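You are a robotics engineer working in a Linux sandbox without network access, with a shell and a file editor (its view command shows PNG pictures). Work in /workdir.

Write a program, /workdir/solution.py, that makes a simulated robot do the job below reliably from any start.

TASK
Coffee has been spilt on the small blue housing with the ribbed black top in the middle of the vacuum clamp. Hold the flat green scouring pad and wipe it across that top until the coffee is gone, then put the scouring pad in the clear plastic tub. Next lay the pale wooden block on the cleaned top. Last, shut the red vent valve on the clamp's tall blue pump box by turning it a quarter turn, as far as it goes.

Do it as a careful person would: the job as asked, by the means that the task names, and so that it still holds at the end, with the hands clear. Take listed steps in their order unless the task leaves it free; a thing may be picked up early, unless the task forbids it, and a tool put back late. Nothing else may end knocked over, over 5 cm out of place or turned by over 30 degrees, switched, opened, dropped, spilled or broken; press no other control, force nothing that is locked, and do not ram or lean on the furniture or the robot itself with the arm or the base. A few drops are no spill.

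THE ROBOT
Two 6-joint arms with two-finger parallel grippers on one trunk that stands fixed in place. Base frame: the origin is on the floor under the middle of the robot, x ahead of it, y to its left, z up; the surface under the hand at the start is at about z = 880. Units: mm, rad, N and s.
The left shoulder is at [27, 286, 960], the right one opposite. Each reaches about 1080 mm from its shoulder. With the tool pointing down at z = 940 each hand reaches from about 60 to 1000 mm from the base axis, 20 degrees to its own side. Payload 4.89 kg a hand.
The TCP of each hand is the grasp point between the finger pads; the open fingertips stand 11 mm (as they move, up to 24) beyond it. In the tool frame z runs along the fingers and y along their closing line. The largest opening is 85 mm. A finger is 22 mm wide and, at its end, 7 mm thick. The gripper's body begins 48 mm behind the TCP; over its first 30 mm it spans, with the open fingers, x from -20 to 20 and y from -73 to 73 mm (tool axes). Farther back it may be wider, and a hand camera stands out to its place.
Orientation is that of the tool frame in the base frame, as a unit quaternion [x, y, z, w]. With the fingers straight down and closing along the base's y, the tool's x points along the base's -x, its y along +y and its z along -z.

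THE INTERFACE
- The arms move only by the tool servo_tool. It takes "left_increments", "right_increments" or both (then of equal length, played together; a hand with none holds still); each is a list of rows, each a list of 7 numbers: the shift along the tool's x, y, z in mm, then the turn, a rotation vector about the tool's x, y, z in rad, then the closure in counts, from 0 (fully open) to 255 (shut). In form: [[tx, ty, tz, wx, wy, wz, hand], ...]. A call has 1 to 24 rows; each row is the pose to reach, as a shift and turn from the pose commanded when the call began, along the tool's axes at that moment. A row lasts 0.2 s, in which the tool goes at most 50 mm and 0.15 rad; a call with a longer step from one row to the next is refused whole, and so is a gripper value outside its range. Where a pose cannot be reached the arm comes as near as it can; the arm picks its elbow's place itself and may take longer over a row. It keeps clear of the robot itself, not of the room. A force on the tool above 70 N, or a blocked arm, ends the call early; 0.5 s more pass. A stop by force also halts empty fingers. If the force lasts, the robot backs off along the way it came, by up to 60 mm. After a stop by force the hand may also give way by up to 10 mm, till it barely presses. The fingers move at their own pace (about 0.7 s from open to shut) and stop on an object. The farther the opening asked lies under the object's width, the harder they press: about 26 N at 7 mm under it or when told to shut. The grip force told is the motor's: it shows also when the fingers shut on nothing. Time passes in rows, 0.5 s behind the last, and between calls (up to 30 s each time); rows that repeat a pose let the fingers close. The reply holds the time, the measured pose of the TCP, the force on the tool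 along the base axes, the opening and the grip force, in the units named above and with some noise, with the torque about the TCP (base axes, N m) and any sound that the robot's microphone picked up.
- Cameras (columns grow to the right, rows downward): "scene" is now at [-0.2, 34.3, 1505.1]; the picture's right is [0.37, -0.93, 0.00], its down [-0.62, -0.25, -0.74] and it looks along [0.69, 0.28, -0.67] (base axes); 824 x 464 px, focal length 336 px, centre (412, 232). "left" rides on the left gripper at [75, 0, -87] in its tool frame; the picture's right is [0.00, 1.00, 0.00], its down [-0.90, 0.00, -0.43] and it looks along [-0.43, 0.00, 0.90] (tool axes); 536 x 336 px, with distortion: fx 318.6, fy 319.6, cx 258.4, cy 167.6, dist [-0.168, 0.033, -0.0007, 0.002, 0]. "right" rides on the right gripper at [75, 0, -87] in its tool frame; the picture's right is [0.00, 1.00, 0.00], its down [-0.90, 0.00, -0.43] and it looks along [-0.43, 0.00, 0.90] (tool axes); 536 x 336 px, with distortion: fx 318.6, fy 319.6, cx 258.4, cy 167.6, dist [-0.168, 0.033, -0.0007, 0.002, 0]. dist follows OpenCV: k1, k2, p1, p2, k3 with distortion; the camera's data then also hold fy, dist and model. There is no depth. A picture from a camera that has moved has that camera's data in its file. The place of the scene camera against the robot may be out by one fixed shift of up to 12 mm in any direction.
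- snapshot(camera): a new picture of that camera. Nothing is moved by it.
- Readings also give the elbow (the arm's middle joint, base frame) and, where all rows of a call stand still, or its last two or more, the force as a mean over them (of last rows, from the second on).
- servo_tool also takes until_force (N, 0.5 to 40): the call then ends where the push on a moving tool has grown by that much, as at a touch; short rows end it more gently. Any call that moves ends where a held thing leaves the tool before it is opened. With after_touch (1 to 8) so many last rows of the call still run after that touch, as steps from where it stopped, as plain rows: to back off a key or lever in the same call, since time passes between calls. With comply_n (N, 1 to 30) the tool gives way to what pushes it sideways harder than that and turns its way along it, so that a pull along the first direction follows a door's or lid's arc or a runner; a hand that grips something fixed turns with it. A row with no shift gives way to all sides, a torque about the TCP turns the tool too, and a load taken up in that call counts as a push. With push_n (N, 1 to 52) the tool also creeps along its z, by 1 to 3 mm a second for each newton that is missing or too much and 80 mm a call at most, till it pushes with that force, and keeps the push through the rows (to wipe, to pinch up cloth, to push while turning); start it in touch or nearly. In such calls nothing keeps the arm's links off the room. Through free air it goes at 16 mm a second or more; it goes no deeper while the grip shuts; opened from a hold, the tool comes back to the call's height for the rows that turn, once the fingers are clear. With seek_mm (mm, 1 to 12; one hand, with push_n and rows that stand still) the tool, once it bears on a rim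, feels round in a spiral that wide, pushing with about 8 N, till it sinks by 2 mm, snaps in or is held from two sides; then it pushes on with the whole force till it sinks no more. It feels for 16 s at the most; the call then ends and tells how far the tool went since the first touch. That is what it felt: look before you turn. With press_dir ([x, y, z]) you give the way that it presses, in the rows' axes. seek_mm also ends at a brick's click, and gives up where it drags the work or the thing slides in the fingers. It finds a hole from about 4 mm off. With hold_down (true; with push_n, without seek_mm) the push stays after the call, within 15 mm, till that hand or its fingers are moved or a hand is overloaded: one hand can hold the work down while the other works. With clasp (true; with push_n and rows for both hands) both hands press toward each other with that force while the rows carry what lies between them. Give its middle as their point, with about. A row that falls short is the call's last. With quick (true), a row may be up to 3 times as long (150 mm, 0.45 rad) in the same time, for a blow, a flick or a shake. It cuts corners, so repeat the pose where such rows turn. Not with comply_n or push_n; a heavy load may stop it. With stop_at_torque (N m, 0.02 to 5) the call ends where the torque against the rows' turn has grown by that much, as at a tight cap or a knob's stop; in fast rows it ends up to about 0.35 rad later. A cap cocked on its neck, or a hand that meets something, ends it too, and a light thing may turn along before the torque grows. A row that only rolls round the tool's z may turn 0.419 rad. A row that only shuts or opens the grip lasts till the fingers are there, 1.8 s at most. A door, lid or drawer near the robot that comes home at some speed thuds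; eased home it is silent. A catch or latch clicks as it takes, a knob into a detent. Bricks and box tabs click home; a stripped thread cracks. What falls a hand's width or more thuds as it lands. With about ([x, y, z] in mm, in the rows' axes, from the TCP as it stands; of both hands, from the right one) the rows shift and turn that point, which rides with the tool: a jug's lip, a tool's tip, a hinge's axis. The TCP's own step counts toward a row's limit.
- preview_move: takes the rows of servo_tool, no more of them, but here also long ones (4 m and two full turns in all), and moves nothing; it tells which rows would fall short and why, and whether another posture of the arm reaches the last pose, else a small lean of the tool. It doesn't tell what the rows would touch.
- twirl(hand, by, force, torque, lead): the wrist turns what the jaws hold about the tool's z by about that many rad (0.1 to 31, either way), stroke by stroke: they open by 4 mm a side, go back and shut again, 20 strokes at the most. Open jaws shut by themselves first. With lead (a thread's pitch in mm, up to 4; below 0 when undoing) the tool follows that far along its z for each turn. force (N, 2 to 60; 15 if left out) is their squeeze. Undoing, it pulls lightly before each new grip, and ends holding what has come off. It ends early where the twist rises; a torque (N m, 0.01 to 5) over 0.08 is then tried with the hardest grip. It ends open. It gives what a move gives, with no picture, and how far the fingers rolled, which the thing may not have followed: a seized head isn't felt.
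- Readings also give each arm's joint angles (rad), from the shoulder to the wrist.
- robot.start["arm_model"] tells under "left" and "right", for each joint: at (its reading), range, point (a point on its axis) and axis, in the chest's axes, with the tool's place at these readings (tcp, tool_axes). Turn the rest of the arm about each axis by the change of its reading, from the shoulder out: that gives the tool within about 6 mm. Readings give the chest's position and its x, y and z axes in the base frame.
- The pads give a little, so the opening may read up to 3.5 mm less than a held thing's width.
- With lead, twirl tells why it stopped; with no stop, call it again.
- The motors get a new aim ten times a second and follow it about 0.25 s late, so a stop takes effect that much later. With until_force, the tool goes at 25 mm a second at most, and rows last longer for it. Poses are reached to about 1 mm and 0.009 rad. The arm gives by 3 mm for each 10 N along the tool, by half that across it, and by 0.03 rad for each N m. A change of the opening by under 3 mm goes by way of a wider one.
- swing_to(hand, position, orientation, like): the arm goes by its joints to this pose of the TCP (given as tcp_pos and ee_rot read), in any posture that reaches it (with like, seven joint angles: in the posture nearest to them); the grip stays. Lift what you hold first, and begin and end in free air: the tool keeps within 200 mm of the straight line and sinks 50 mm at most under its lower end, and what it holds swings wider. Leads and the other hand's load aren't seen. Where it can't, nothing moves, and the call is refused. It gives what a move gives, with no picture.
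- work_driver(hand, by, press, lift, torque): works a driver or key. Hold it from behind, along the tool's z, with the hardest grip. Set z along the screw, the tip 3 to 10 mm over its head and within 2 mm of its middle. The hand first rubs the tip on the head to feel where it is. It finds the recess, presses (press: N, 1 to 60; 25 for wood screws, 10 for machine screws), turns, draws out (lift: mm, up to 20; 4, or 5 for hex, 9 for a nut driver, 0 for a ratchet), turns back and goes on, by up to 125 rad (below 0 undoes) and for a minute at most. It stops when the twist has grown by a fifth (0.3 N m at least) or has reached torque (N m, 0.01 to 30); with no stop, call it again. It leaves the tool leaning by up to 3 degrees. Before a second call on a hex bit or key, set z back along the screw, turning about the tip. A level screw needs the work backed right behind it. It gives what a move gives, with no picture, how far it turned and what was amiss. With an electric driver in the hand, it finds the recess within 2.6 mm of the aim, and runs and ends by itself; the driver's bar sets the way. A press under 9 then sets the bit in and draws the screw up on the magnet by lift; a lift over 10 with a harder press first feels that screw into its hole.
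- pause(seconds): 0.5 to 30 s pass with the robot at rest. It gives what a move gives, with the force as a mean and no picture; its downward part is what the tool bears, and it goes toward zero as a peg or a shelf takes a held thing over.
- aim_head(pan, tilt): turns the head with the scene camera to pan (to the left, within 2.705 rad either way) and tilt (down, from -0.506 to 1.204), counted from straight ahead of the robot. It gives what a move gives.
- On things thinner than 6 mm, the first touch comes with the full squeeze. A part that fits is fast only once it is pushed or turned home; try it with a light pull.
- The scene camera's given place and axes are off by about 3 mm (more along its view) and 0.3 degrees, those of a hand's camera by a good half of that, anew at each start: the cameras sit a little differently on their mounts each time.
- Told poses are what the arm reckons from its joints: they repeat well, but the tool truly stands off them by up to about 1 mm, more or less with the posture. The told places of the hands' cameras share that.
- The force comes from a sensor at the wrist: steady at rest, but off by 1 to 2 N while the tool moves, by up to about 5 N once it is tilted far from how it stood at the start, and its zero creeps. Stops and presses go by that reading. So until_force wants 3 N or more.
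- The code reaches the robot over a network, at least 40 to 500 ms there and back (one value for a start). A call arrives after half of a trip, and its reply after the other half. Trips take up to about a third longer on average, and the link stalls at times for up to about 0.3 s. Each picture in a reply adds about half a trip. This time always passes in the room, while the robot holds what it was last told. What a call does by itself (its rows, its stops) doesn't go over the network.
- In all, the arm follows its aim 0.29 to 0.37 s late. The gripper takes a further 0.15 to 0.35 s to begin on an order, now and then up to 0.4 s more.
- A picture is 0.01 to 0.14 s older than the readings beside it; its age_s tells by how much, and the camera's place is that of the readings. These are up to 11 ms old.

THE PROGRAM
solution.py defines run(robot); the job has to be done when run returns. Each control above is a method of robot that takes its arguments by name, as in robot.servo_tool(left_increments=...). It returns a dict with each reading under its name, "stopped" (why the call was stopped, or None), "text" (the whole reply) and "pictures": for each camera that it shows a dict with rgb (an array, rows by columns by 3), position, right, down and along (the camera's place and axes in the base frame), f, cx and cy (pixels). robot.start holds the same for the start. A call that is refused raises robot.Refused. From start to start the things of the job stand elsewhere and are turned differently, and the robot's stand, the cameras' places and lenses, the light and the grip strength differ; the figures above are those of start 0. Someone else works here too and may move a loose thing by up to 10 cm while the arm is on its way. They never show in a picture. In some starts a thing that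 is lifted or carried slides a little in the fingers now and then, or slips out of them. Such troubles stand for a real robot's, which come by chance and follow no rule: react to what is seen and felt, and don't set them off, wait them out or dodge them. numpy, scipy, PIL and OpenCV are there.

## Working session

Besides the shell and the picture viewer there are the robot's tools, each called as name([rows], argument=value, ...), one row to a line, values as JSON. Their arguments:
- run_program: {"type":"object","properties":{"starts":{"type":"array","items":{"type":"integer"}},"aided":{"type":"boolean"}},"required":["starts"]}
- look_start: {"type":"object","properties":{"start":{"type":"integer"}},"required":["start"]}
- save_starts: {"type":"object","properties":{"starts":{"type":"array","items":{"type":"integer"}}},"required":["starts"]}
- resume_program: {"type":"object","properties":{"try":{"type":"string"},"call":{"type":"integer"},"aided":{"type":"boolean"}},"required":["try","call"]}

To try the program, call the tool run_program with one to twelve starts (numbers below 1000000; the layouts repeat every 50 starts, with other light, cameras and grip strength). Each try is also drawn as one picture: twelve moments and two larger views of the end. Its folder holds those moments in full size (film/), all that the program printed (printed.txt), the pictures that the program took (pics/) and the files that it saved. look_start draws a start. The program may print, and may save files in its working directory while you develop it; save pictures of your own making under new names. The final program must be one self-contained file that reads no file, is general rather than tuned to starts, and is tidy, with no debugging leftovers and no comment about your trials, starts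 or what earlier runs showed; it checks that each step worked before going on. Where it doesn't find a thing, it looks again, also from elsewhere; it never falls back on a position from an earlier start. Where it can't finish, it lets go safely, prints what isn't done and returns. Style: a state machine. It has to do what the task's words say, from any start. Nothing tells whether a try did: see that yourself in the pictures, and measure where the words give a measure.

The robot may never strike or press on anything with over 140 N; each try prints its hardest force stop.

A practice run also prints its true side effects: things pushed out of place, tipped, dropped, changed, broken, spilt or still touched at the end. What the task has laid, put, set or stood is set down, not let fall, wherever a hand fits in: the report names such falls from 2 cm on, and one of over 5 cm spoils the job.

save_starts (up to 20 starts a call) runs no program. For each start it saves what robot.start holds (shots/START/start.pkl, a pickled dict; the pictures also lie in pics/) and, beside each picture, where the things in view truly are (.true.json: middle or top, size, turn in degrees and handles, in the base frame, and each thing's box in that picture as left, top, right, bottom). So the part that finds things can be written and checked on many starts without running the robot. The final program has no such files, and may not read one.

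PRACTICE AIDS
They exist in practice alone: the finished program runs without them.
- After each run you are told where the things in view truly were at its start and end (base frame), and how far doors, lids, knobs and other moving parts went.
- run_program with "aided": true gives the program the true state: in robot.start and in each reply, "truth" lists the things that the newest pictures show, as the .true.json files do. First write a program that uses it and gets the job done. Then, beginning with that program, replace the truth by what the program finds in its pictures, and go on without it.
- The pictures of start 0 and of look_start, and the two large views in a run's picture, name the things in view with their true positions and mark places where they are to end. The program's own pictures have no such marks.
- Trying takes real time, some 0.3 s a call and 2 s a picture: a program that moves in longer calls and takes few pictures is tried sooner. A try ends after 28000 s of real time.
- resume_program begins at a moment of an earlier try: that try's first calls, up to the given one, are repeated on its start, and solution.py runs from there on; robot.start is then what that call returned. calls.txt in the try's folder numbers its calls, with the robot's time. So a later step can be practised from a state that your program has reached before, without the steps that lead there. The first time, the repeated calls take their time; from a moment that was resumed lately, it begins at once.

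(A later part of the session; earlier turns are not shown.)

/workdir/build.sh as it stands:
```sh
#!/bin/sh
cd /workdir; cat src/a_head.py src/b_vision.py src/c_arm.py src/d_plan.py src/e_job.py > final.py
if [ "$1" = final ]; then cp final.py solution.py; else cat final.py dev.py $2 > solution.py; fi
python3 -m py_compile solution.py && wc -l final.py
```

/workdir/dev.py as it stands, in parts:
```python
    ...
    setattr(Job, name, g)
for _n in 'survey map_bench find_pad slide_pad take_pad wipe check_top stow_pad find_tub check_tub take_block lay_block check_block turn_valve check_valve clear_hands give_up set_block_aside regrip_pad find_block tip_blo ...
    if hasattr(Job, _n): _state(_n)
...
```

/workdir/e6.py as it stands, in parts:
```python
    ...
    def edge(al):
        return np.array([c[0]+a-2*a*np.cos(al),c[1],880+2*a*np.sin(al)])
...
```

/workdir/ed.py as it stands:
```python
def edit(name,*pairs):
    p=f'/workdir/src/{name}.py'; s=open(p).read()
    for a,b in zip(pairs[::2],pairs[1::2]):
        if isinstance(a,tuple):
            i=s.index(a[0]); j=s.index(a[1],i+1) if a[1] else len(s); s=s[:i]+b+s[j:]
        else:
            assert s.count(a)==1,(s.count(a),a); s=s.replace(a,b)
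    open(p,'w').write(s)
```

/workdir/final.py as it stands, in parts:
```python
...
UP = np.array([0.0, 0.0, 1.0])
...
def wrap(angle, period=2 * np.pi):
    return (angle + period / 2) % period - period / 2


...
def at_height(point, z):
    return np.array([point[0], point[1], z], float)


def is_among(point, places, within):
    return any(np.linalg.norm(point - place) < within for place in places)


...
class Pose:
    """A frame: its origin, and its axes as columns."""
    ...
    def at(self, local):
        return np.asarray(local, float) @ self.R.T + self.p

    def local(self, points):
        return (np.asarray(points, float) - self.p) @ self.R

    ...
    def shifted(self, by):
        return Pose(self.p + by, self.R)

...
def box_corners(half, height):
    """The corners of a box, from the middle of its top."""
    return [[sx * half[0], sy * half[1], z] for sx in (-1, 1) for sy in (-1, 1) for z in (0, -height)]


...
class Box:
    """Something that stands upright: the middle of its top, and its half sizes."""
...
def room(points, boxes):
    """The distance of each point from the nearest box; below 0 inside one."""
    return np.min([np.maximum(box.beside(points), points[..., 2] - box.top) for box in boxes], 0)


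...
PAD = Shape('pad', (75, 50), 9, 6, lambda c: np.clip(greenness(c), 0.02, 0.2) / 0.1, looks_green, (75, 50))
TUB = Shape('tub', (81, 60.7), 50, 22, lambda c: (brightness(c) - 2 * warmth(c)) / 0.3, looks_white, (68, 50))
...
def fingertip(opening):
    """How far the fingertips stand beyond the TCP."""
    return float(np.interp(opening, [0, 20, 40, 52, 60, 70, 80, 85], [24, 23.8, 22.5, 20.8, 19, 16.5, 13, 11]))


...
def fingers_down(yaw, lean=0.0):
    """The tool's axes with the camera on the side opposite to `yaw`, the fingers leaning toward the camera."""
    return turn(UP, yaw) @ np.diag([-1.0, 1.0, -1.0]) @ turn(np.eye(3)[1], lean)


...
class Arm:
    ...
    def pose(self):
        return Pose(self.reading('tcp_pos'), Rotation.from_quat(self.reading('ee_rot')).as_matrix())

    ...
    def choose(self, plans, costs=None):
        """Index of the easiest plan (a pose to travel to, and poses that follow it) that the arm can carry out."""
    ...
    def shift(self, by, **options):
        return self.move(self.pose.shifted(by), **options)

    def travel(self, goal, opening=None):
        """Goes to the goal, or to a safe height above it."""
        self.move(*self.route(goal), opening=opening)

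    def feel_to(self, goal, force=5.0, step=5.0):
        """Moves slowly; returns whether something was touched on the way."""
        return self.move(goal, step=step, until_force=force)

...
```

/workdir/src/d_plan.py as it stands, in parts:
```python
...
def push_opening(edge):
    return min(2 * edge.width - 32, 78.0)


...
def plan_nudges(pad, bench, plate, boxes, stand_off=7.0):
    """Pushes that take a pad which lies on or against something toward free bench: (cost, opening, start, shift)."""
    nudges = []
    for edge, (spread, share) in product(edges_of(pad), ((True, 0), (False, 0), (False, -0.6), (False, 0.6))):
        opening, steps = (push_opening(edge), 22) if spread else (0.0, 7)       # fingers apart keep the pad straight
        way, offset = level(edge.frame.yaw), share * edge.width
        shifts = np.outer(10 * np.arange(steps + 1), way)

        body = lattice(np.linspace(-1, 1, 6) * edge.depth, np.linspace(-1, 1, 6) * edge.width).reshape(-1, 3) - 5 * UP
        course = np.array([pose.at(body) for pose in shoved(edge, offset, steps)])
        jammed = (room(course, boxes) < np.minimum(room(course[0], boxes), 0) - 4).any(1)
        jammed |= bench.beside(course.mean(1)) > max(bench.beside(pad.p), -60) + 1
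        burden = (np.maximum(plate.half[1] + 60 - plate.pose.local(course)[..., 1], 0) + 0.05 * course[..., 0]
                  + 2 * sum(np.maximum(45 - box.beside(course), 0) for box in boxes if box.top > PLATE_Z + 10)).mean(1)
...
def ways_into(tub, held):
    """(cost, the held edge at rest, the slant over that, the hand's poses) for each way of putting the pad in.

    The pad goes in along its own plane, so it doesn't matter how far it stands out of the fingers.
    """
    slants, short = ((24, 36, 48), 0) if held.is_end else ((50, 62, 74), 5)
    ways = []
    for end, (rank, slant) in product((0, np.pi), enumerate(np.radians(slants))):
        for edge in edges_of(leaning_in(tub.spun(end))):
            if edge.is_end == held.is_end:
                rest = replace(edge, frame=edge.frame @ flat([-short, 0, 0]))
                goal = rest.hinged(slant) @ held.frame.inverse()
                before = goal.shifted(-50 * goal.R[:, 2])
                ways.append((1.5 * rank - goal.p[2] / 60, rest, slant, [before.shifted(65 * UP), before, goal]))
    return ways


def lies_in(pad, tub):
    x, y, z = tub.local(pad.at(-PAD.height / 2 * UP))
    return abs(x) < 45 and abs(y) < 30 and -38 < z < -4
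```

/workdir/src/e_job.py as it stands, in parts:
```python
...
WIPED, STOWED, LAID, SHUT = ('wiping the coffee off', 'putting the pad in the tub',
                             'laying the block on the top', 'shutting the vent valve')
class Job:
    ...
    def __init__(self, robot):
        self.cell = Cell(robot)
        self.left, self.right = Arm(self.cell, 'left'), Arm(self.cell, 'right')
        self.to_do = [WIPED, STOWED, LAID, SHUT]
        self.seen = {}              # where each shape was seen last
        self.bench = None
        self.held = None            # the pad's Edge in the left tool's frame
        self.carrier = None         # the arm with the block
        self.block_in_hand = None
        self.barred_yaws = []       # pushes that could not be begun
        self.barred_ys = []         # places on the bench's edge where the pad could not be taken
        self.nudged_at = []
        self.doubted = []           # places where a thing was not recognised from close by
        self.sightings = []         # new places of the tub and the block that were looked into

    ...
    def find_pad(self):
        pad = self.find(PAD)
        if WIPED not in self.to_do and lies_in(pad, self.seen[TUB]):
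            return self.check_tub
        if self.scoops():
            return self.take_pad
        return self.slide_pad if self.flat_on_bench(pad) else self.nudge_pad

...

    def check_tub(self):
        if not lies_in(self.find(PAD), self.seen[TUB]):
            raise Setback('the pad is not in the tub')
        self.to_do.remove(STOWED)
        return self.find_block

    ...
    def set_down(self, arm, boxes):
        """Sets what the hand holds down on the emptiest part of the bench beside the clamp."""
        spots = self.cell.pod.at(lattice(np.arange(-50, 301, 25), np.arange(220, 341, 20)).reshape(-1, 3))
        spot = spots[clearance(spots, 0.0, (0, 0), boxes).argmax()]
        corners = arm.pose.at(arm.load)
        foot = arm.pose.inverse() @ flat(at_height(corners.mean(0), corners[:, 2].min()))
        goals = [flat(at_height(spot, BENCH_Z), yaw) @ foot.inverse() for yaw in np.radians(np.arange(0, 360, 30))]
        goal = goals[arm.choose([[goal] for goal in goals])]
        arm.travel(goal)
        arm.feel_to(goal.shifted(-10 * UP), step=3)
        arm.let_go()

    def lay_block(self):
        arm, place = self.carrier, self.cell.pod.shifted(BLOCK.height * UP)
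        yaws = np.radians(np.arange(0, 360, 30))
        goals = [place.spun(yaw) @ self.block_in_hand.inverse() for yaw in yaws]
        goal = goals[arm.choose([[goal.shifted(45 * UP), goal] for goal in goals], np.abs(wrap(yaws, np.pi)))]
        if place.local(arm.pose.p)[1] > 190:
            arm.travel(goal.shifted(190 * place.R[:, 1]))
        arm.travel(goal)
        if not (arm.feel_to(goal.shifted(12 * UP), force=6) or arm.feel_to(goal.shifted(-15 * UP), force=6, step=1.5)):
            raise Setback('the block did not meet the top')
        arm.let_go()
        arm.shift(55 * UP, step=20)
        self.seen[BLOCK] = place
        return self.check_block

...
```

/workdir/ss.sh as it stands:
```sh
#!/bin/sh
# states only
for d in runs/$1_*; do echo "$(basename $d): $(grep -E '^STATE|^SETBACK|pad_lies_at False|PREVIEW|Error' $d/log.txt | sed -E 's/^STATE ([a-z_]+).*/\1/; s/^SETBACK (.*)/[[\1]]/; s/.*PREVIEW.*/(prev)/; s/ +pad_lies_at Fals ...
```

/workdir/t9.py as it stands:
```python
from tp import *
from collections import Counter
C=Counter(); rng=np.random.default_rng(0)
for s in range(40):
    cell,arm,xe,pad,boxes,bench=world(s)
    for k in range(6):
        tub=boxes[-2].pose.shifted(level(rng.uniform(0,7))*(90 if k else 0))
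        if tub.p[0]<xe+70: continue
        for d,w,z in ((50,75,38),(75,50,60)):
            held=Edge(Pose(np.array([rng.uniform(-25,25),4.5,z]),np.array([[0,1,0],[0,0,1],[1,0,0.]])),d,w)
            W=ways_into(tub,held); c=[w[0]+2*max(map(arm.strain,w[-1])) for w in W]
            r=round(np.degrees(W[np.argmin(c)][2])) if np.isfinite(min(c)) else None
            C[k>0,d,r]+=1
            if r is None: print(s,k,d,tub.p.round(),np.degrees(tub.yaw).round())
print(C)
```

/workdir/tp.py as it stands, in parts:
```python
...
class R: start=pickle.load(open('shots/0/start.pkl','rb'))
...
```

View /workdir/runs/027_start30/film.png

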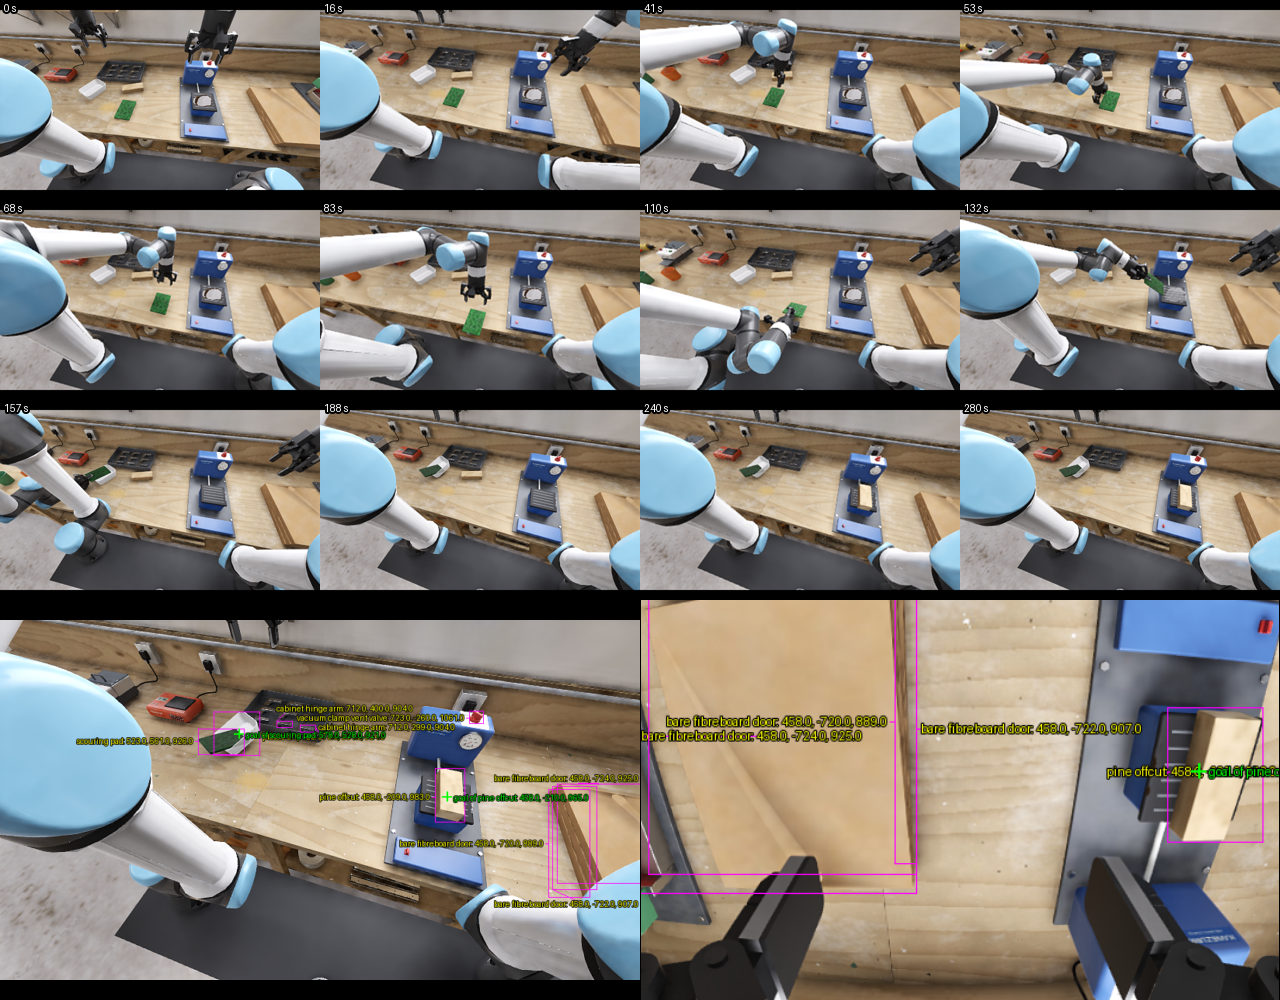

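```bash
cd /workdir && sed -n '/STATE nudge_pad/,/STATE find_n/p' runs/027_start28/log.txt | cut -c1-110; cat > /tmp/e.py <<'E'
import sys; sys.path.insert(0,'/workdir')
from ed import edit
edit('d_plan',
"            if edge.is_end == held.is_end:\n","            if edge.is_end == held.is_end and edge.frame.R[2, 0] < 0.1:     # not by the end that goes to the floor\n",
"""    nudges = []
    for edge, (spread""","""    nudges = []
    hooked = room(pad.at(box_corners(PAD.half, PAD.height)), boxes).min() < -12     # it would drag the tub along
    for edge, (spread""",
"        opening, steps = (push_opening(edge), 22) if spread else (0.0, 7)       # fingers apart keep the pad straight\n",
"        opening = push_opening(edge) if spread else 0.0\n        steps = 3 if hooked else 22 if spread else 7        # fingers apart keep the pad straight\n")
edit('e_job',
"""        if WIPED not in self.to_do and lies_in(pad, self.seen[TUB]):
            return self.check_tub
""","""        if WIPED not in self.to_do and Box(self.seen[TUB], TUB.foot).beside(pad.p) < 0:
            if lies_in(pad, self.seen[TUB]):
                return self.check_tub
            if not is_among(pad.p, self.pressed_at, 8):
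                return self.settle_pad
""",
"        self.nudged_at = []\n","        self.nudged_at, self.pressed_at = [], []\n",
"    def check_tub(self):",'''    def settle_pad(self):
        """Presses lightly on the pad, which has stuck on its way into the tub."""
        arm, tub, pad = self.left, self.seen[TUB], self.seen[PAD]
        self.pressed_at.append(pad.p)
        uphill = pad.p - 30 * at_height(pad.R[:, 2], 0)
        spot = tub.at(at_height(np.clip(tub.local(uphill)[:2], [-45, -25], [45, 25]), fingertip(0) - 8))
        goals = [Pose(spot, fingers_down(tub.yaw + quarters * np.pi / 2)) for quarters in range(4)]
        goal = goals[arm.choose([[goal.shifted(100 * UP), goal] for goal in goals])]
        arm.travel(goal.shifted(100 * UP), opening=0.0)
        arm.feel_to(goal, force=3, step=3)
        arm.shift(80 * UP, step=20)
        return self.find_neighbours

    def check_tub(self):''',
("        goal = goals[arm.choose([[goal.shifted(45 * UP), goal] for goal in goals], np.abs","        arm.travel(goal)\n        if not (arm.feel_to(goal.shifted(12"),
'''        aside = place.R[:, 1] * (190 if place.local(arm.pose.p)[1] > 190 else 0)        # round the pump box
        plans = [[goal.shifted(aside + 45 * UP), goal.shifted(45 * UP), goal] for goal in goals]
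        beside, _, goal = plans[arm.choose(plans, np.abs(wrap(yaws, np.pi)))]
        arm.travel(beside)
''')
E
python3 /tmp/e.py; sed -i 's/tip_block nudge_pad/tip_block settle_pad nudge_pad/' dev.py; ./build.sh dev; python3 t9.py
```

```text
STATE nudge_pad #87 t177.2
   #89 t181.3 l n10  [471.3, 281.9, 984.3] F [0.0, -0.2, 0.0] w 68.0  
   #90 t183.3 l n5 {'until_force': 5.0} [471.7, 281.2, 962.6] F [-0.6, -0.2, -0.1] w 68.0  
   #91 t189.0 l n24 {'until_force': 12} [565.4, 353.5, 965.1] F [-0.6, -0.3, -0.1] w 68.0  
   #92 t194.3 l n22 {'until_force': 12} [650.9, 420.2, 965.6] F [-0.4, -0.3, -0.4] w 68.0  
   #93 t195.5 l n1  [648.0, 418.6, 965.9] F [-0.5, 0.1, -0.3] w 68.0  
STATE find_neighbours #93 t195.5
1498 final.py
Counter({(True, 50, 50): 190, (True, 75, 24): 172, (False, 50, 50): 40, (False, 75, 24): 35, (True, 75, 36): 15, (False, 75, 36): 4, (True, 75, 48): 3, (False, 75, 48): 1})
```

```bash
cd /workdir && sed -i 's/boxes).min() < -12     #/boxes).min() < -8      #/' src/d_plan.py && ./build.sh dev
```

```text
1498 final.py
```

run_program(starts=[30,33,35,37,38,39], aided=true)

```text
start 30: the program ran to its end; ended at 340 s after 188 calls; force stops 0; side effects: none; picture: runs/028_start30/film.png
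truly, at the start (base frame, mm): scouring pad middle [402.0, 273.0, 885.0], turned -4.0 degrees; plastic drip tub middle [539.0, 550.0, 905.0], turned -28.0 degrees; pine offcut middle [589.0, 271.0, 898.0], turned -72.0 degrees; vacuum clamp pod top [458.0, -210.0, 965.0], turned -90.0 degrees; vacuum clamp vent valve middle [723.0, -260.0, 1061.0], turned to 90.0 degrees (shut 0.0, open 90.0); vacuum clamp switch middle [283.0, -130.0, 916.0], slid to 0.0 (shut 0.0, open 14.0); cabinet hinge arm middle [712.0, 400.0, 904.0], turned to -0.0 degrees (shut 0.0, open 100.0); cabinet hinge arm middle [712.0, 299.0, 904.0], turned to -0.0 degrees (shut 0.0, open 100.0); cabinet hinge middle [711.0, 334.0, 891.0], turned -90.0 degrees; cabinet hinge middle [711.0, 435.0, 891.0], turned -89.0 degrees; cabinet hinge arm middle [712.0, 500.0, 904.0], turned to -0.0 degrees (shut 0.0, open 100.0); cabinet hinge arm middle [784.0, 400.0, 904.0], turned to -0.0 degrees (shut 0.0, open 100.0); cabinet hinge middle [712.0, 535.0, 891.0], turned -89.0 degrees; cabinet hinge arm middle [783.0, 301.0, 904.0], turned to -0.0 degrees (shut 0.0, open 100.0); cabinet hinge middle [783.0, 336.0, 891.0], turned -91.0 degrees; hinge tray middle [783.0, 410.0, 900.0], turned -90.0 degrees
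truly, at the end (base frame, mm): scouring pad middle [537.0, 554.0, 907.0], turned -28.0 degrees; plastic drip tub middle [539.0, 553.0, 905.0], turned -28.0 degrees; pine offcut middle [459.0, -210.0, 983.0], turned 180.0 degrees; vacuum clamp pod top [458.0, -210.0, 965.0], turned -90.0 degrees; vacuum clamp vent valve middle [723.0, -260.0, 1061.0], turned to -0.0 degrees (shut 0.0, open 90.0); bare fibreboard door middle [458.0, -724.0, 925.0], turned -88.0 degrees; bare fibreboard door middle [458.0, -722.0, 907.0], turned -89.0 degrees; cabinet hinge arm middle [712.0, 299.0, 904.0], turned to -0.0 degrees (shut 0.0, open 100.0); bare fibreboard door middle [458.0, -720.0, 889.0], turned -90.0 degrees; cabinet hinge arm middle [712.0, 400.0, 904.0], turned to -0.0 degrees (shut 0.0, open 100.0)
truly, parts that move: vacuum clamp vent valve turns from 0 (shut) to 90 (open) degrees: 90 at the start, -0 to 90 on the way, -0 at the end; vacuum clamp switch slides from 0 (shut) to 14 (open) mm: 0 at the start, 0 to 0 on the way, 0 at the end; cabinet hinge arm turns from 0 (shut) to 100 (open) degrees: -0 at the start, -0 to -0 on the way, -0 at the end; cabinet hinge arm turns from 0 (shut) to 100 (open) degrees: -0 at the start, -0 to -0 on the way, -0 at the end; cabinet hinge arm turns from 0 (shut) to 100 (open) degrees: -0 at the start, -0 to -0 on the way, -0 at the end; cabinet hinge arm turns from 0 (shut) to 100 (open) degrees: -0 at the start, -0 to -0 on the way, -0 at the end; cabinet hinge arm turns from 0 (shut) to 100 (open) degrees: -0 at the start, -0 to -0 on the way, -0 at the end; cabinet hinge arm turns from 0 (shut) to 100 (open) degrees: -0 at the start, -0 to -0 on the way, -0 at the end
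stow_pad: it slipped out of the left hand
lay_block: it slipped out of the left hand
The job is done.

start 33: the program ran to its end; ended at 279 s after 138 calls; force stops 0; side effects: none; picture: runs/028_start33/film.png
truly, at the start (base frame, mm): scouring pad middle [435.0, 53.0, 885.0], turned 48.0 degrees; plastic drip tub middle [427.0, 256.0, 905.0], turned -175.0 degrees; pine offcut middle [783.0, 23.0, 898.0], turned -59.0 degrees; vacuum clamp pod top [558.0, -260.0, 965.0], turned -90.0 degrees; vacuum clamp vent valve middle [823.0, -310.0, 1061.0], turned to 90.0 degrees (shut 0.0, open 90.0); vacuum clamp switch middle [383.0, -180.0, 916.0], slid to 0.0 (shut 0.0, open 14.0)
truly, at the end (base frame, mm): scouring pad middle [420.0, 255.0, 912.0], turned -171.0 degrees; plastic drip tub middle [427.0, 259.0, 905.0], turned -174.0 degrees; pine offcut middle [559.0, -259.0, 983.0], turned 0.0 degrees; vacuum clamp pod top [558.0, -260.0, 965.0], turned -90.0 degrees; vacuum clamp vent valve middle [823.0, -310.0, 1061.0], turned to 0.0 degrees (shut 0.0, open 90.0)
truly, parts that move: vacuum clamp vent valve turns from 0 (shut) to 90 (open) degrees: 90 at the start, -0 to 90 on the way, 0 at the end; vacuum clamp switch slides from 0 (shut) to 14 (open) mm: 0 at the start, 0 to 0 on the way, 0 at the end; cabinet hinge arm turns from 0 (shut) to 100 (open) degrees: -0 at the start, -0 to -0 on the way, -0 at the end; cabinet hinge arm turns from 0 (shut) to 100 (open) degrees: -0 at the start, -0 to -0 on the way, -0 at the end; cabinet hinge arm turns from 0 (shut) to 100 (open) degrees: -0 at the start, -0 to -0 on the way, -0 at the end; cabinet hinge arm turns from 0 (shut) to 100 (open) degrees: -0 at the start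, -0 to -0 on the way, -0 at the end; cabinet hinge arm turns from 0 (shut) to 100 (open) degrees: -0 at the start, -0 to -0 on the way, -0 at the end; cabinet hinge arm turns from 0 (shut) to 100 (open) degrees: -0 at the start, -0 to -0 on the way, -0 at the end
The job is done.

start 35: the program ran to its end; ended at 233 s after 124 calls; force stops 0; side effects: none; picture: runs/028_start35/film.png
truly, at the start (base frame, mm): scouring pad middle [394.0, 107.0, 885.0], turned 41.0 degrees; plastic drip tub middle [417.0, 395.0, 905.0], turned -98.0 degrees; pine offcut middle [721.0, 153.0, 898.0], turned 122.0 degrees; vacuum clamp pod top [508.0, -160.0, 965.0], turned -90.0 degrees; vacuum clamp vent valve middle [773.0, -210.0, 1061.0], turned to 90.0 degrees (shut 0.0, open 90.0); vacuum clamp switch middle [333.0, -80.0, 916.0], slid to 0.0 (shut 0.0, open 14.0)
truly, at the end (base frame, mm): scouring pad middle [414.0, 377.0, 914.0], turned 83.0 degrees; plastic drip tub middle [417.0, 397.0, 905.0], turned -97.0 degrees; pine offcut middle [507.0, -159.0, 983.0], turned 180.0 degrees; vacuum clamp pod top [508.0, -160.0, 965.0], turned -90.0 degrees; vacuum clamp vent valve middle [773.0, -210.0, 1061.0], turned to -0.0 degrees (shut 0.0, open 90.0); bare fibreboard door middle [508.0, -674.0, 925.0], turned -88.0 degrees; bare fibreboard door middle [508.0, -672.0, 907.0], turned -89.0 degrees; bare fibreboard door middle [508.0, -670.0, 889.0], turned -90.0 degrees
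truly, parts that move: vacuum clamp vent valve turns from 0 (shut) to 90 (open) degrees: 90 at the start, -0 to 90 on the way, -0 at the end; vacuum clamp switch slides from 0 (shut) to 14 (open) mm: 0 at the start, 0 to 0 on the way, 0 at the end; cabinet hinge arm turns from 0 (shut) to 100 (open) degrees: -0 at the start, -0 to -0 on the way, -0 at the end; cabinet hinge arm turns from 0 (shut) to 100 (open) degrees: -0 at the start, -0 to -0 on the way, -0 at the end; cabinet hinge arm turns from 0 (shut) to 100 (open) degrees: -0 at the start, -0 to -0 on the way, -0 at the end; cabinet hinge arm turns from 0 (shut) to 100 (open) degrees: -0 at the start, -0 to -0 on the way, -0 at the end; cabinet hinge arm turns from 0 (shut) to 100 (open) degrees: -0 at the start, -0 to -0 on the way, -0 at the end; cabinet hinge arm turns from 0 (shut) to 100 (open) degrees: -0 at the start, -0 to -0 on the way, -0 at the end
The job is done.

start 37: the program ran to its end; ended at 259 s after 122 calls; force stops 0; side effects: none; picture: runs/028_start37/film.png
truly, at the start (base frame, mm): scouring pad middle [349.0, 80.0, 885.0], turned -119.0 degrees; plastic drip tub middle [522.0, 297.0, 905.0], turned -19.0 degrees; pine offcut middle [604.0, 48.0, 898.0], turned -29.0 degrees; vacuum clamp pod top [458.0, -210.0, 965.0], turned -90.0 degrees; vacuum clamp vent valve middle [723.0, -260.0, 1061.0], turned to 90.0 degrees (shut 0.0, open 90.0); vacuum clamp switch middle [283.0, -130.0, 916.0], slid to 0.0 (shut 0.0, open 14.0)
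truly, at the end (base frame, mm): scouring pad middle [505.0, 303.0, 914.0], turned 161.0 degrees; plastic drip tub middle [524.0, 296.0, 905.0], turned -20.0 degrees; pine offcut middle [458.0, -209.0, 983.0], turned 0.0 degrees; vacuum clamp pod top [458.0, -210.0, 965.0], turned -90.0 degrees; vacuum clamp vent valve middle [723.0, -260.0, 1061.0], turned to -0.0 degrees (shut 0.0, open 90.0); bare fibreboard door middle [458.0, -724.0, 925.0], turned -88.0 degrees; bare fibreboard door middle [458.0, -722.0, 907.0], turned -89.0 degrees; cabinet hinge arm middle [712.0, 299.0, 904.0], turned to -0.0 degrees (shut 0.0, open 100.0); cabinet hinge arm middle [712.0, 400.0, 904.0], turned to -0.0 degrees (shut 0.0, open 100.0); bare fibreboard door middle [458.0, -720.0, 889.0], turned -90.0 degrees
truly, parts that move: vacuum clamp vent valve turns from 0 (shut) to 90 (open) degrees: 90 at the start, -0 to 90 on the way, -0 at the end; vacuum clamp switch slides from 0 (shut) to 14 (open) mm: 0 at the start, 0 to 0 on the way, 0 at the end; cabinet hinge arm turns from 0 (shut) to 100 (open) degrees: -0 at the start, -0 to -0 on the way, -0 at the end; cabinet hinge arm turns from 0 (shut) to 100 (open) degrees: -0 at the start, -0 to -0 on the way, -0 at the end; cabinet hinge arm turns from 0 (shut) to 100 (open) degrees: -0 at the start, -0 to -0 on the way, -0 at the end; cabinet hinge arm turns from 0 (shut) to 100 (open) degrees: -0 at the start, -0 to -0 on the way, -0 at the end; cabinet hinge arm turns from 0 (shut) to 100 (open) degrees: -0 at the start, -0 to -0 on the way, -0 at the end; cabinet hinge arm turns from 0 (shut) to 100 (open) degrees: -0 at the start, -0 to -0 on the way, -0 at the end
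The job is done.

start 38: the program ran to its end; ended at 270 s after 143 calls; force stops 0; side effects: none; picture: runs/028_start38/film.png
truly, at the start (base frame, mm): scouring pad middle [416.0, 95.0, 885.0], turned -162.0 degrees; plastic drip tub middle [574.0, 358.0, 905.0], turned -134.0 degrees; pine offcut middle [640.0, -35.0, 898.0], turned 101.0 degrees; vacuum clamp pod top [508.0, -260.0, 965.0], turned -90.0 degrees; vacuum clamp vent valve middle [773.0, -310.0, 1061.0], turned to 90.0 degrees (shut 0.0, open 90.0); vacuum clamp switch middle [333.0, -180.0, 916.0], slid to 0.0 (shut 0.0, open 14.0)
truly, at the end (base frame, mm): scouring pad middle [563.0, 346.0, 914.0], turned -135.0 degrees; plastic drip tub middle [576.0, 360.0, 905.0], turned -135.0 degrees; pine offcut middle [507.0, -260.0, 983.0], turned 0.0 degrees; vacuum clamp pod top [508.0, -260.0, 965.0], turned -90.0 degrees; vacuum clamp vent valve middle [773.0, -310.0, 1061.0], turned to 0.1 degrees (shut 0.0, open 90.0)
truly, parts that move: vacuum clamp vent valve turns from 0 (shut) to 90 (open) degrees: 90 at the start, 0.1 to 90 on the way, 0.1 at the end; vacuum clamp switch slides from 0 (shut) to 14 (open) mm: 0 at the start, 0 to 0 on the way, 0 at the end; cabinet hinge arm turns from 0 (shut) to 100 (open) degrees: -0 at the start, -0 to -0 on the way, -0 at the end; cabinet hinge arm turns from 0 (shut) to 100 (open) degrees: -0 at the start, -0 to -0 on the way, -0 at the end; cabinet hinge arm turns from 0 (shut) to 100 (open) degrees: -0 at the start, -0 to -0 on the way, -0 at the end; cabinet hinge arm turns from 0 (shut) to 100 (open) degrees: -0 at the start, -0 to -0 on the way, -0 at the end; cabinet hinge arm turns from 0 (shut) to 100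 (open) degrees: -0 at the start, -0 to -0 on the way, -0 at the end; cabinet hinge arm turns from 0 (shut) to 100 (open) degrees: -0 at the start, -0 to -0 on the way, -0 at the end
The job is done.

start 39: the program ran to its end; ended at 294 s after 124 calls; force stops 0; side effects: none; picture: runs/028_start39/film.png
truly, at the start (base frame, mm): scouring pad middle [370.0, 52.0, 885.0], turned -130.0 degrees; plastic drip tub middle [536.0, 388.0, 905.0], turned 134.0 degrees; pine offcut middle [788.0, 10.0, 898.0], turned 142.0 degrees; vacuum clamp pod top [508.0, -260.0, 965.0], turned -90.0 degrees; vacuum clamp vent valve middle [773.0, -310.0, 1061.0], turned to 90.0 degrees (shut 0.0, open 90.0); vacuum clamp switch middle [333.0, -180.0, 916.0], slid to 0.0 (shut 0.0, open 14.0)
truly, at the end (base frame, mm): scouring pad middle [549.0, 375.0, 914.0], turned -46.0 degrees; plastic drip tub middle [536.0, 389.0, 905.0], turned 134.0 degrees; pine offcut middle [510.0, -259.0, 983.0], turned 180.0 degrees; vacuum clamp pod top [508.0, -260.0, 965.0], turned -90.0 degrees; vacuum clamp vent valve middle [773.0, -310.0, 1061.0], turned to -0.0 degrees (shut 0.0, open 90.0)
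truly, parts that move: vacuum clamp vent valve turns from 0 (shut) to 90 (open) degrees: 90 at the start, -0 to 90 on the way, -0 at the end; vacuum clamp switch slides from 0 (shut) to 14 (open) mm: 0 at the start, 0 to 0 on the way, 0 at the end; cabinet hinge arm turns from 0 (shut) to 100 (open) degrees: -0 at the start, -0 to -0 on the way, -0 at the end; cabinet hinge arm turns from 0 (shut) to 100 (open) degrees: -0 at the start, -0 to -0 on the way, -0 at the end; cabinet hinge arm turns from 0 (shut) to 100 (open) degrees: -0 at the start, -0 to -0 on the way, -0 at the end; cabinet hinge arm turns from 0 (shut) to 100 (open) degrees: -0 at the start, -0 to -0 on the way, -0 at the end; cabinet hinge arm turns from 0 (shut) to 100 (open) degrees: -0 at the start, -0 to -0 on the way, -0 at the end; cabinet hinge arm turns from 0 (shut) to 100 (open) degrees: -0 at the start, -0 to -0 on the way, -0 at the end
The job is done.
```

```bash
cd /workdir && ./ss.sh 028; for d in runs/028*; do awk '/^STATE/{s=$2} s=="stow_pad" && /snap left/{print $8,$9}' $d/log.txt | tr '\n' ' '; done
```

```text
028_start30: S S T W stow_pad [[SLIP]] nb S S T TUB B [[SLIP]] B check_block V clear_hands 
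028_start33: S (moved) S S T W TUB B check_block V clear_hands 
028_start35: S T W TUB find_block take_block B check_block V clear_hands 
028_start37: S S T W TUB B check_block V clear_hands 
028_start38: S (moved) S nb S T W TUB B check_block V clear_hands 
028_start39: S S T W TUB B check_block V clear_hands 
y-30.0 t53 y-175.0 t53 y83.0 t45 y160.0 t45 y-135.0 t44 y-46.0 t45 
```

```bash
cd /workdir && cp -r src src_v3 && cat > st2.py <<'E'
import re,glob,numpy as np,sys
for d in sorted(glob.glob('runs/0*')):
    if int(d[5:8])<int(sys.argv[1]): continue
    try: L=open(d+'/log.txt').read().split('\n')
    except: continue
    pod=None;pend=None;tcp=None
    for l in L:
        if l.startswith('STATE'): state=l.split()[1]; t0=tcp
        m=re.search(r'locate ribbed top \((.*?)\)',l)
        if m: pod=np.array(m.group(1).split(','),float)*[1,1,0]
        m=re.match(r'   #(\d+) t\S+ . n\d+ (.*?)\[(.*?)\] F',l)
        if m: tcp=np.array(m.group(3).split(','),float); n=m.group(1)
        if 'slipped' in l and pod is not None: pend=(state,(t0-pod).round(),(tcp-pod).round(),n); k=0
        if pend and 'snap' in l:
            k+=1
            if pend[0]=='lay_block' or state=='find_pad':
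                m=re.search(('blk' if 'block' in pend[0] else 'pad')+r' \[(.*?)\] (\S+ \S+)',l)
                print(d[5:],*pend,'->',(np.array(m.group(1).split(','),float)-pod).round(),m.group(2)); pend=None
E
python3 st2.py 19
```

```text
019_start12 wipe [-223.  395.  998.] [ -21.  176. 1101.] 61 -> [-14. 222. 885.] y70.0 t0
019_start12 stow_pad [-1.000e+00  1.500e+02  1.062e+03] [ -27.  281. 1075.] 118 -> [-19. 223. 884.] y87.0 t180
019_start4 stow_pad [ -46.  162. 1068.] [   5.  198. 1076.] 84 -> [ 54. 124. 894.] y1.0 t0
021_start12 stow_pad [-1.000e+00  1.540e+02  1.064e+03] [ -41.  435. 1075.] 79 -> [-59. 417. 884.] y-53.0 t180
021_start9 lay_block [ 11. 298. 906.] [ 10. 262. 986.] 99 -> [  1. 286. 898.] y-83.0 t0
022_start12 stow_pad [  -2.  154. 1064.] [ -25.  398. 1077.] 78 -> [-37. 370. 884.] y-60.0 t180
023_start10 lay_block [216. 217. 906.] [111. 196. 984.] 83 -> [203. 216. 898.] y118.0 t0
023_start5 lay_block [332. 269. 907.] [ 64. 195. 991.] 125 -> [151. 214. 898.] y59.0 t0
026_start14 stow_pad [  17.  196. 1094.] [ -56.  380. 1115.] 66 -> [ -4. 354. 916.] y-167.0 t156
026_start14 stow_pad [-212.  330.  998.] [-116.  421. 1065.] 185 -> [-100.  386.  884.] y-131.0 t180
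026_start15 lay_block [ 95. 258. 907.] [   3.   15. 1037.] 95 -> [  5. 257. 898.] y-23.0 t180
026_start20 stow_pad [   2.  156. 1064.] [  10.  197. 1068.] 62 -> [  4. 141. 893.] y0.0 t170
026_start22 stow_pad [  -0.  155. 1062.] [  -9.  193. 1069.] 77 -> [ -5. 142. 893.] y2.0 t10
026_start22 lay_block [287. 235. 907.] [  1. 191. 991.] 217 -> [ 12. 186. 898.] y-177.0 t0
026_start22 lay_block [ 13. 185. 906.] [  13.   81. 1036.] 228 -> [ 13. 185. 898.] y-177.0 t0
027_start32 stow_pad [  -7.  150. 1061.] [  13.  181. 1073.] 85 -> [ 18. 176. 890.] y16.0 t5
027_start32 lay_block [300. 221. 906.] [266. 222. 984.] 258 -> [299. 221. 898.] y-65.0 t0
027_start34 lay_block [ 81. 308. 906.] [  1. 188. 992.] 97 -> [ 63. 276. 898.] y-161.0 t0
028_start30 stow_pad [  -2.  193. 1091.] [  40.  314. 1100.] 78 -> [  2. 287. 885.] y-87.0 t0
028_start30 lay_block [128. 480. 906.] [  14.  205. 1026.] 150 -> [ 53. 262. 898.] y-150.0 t0
```

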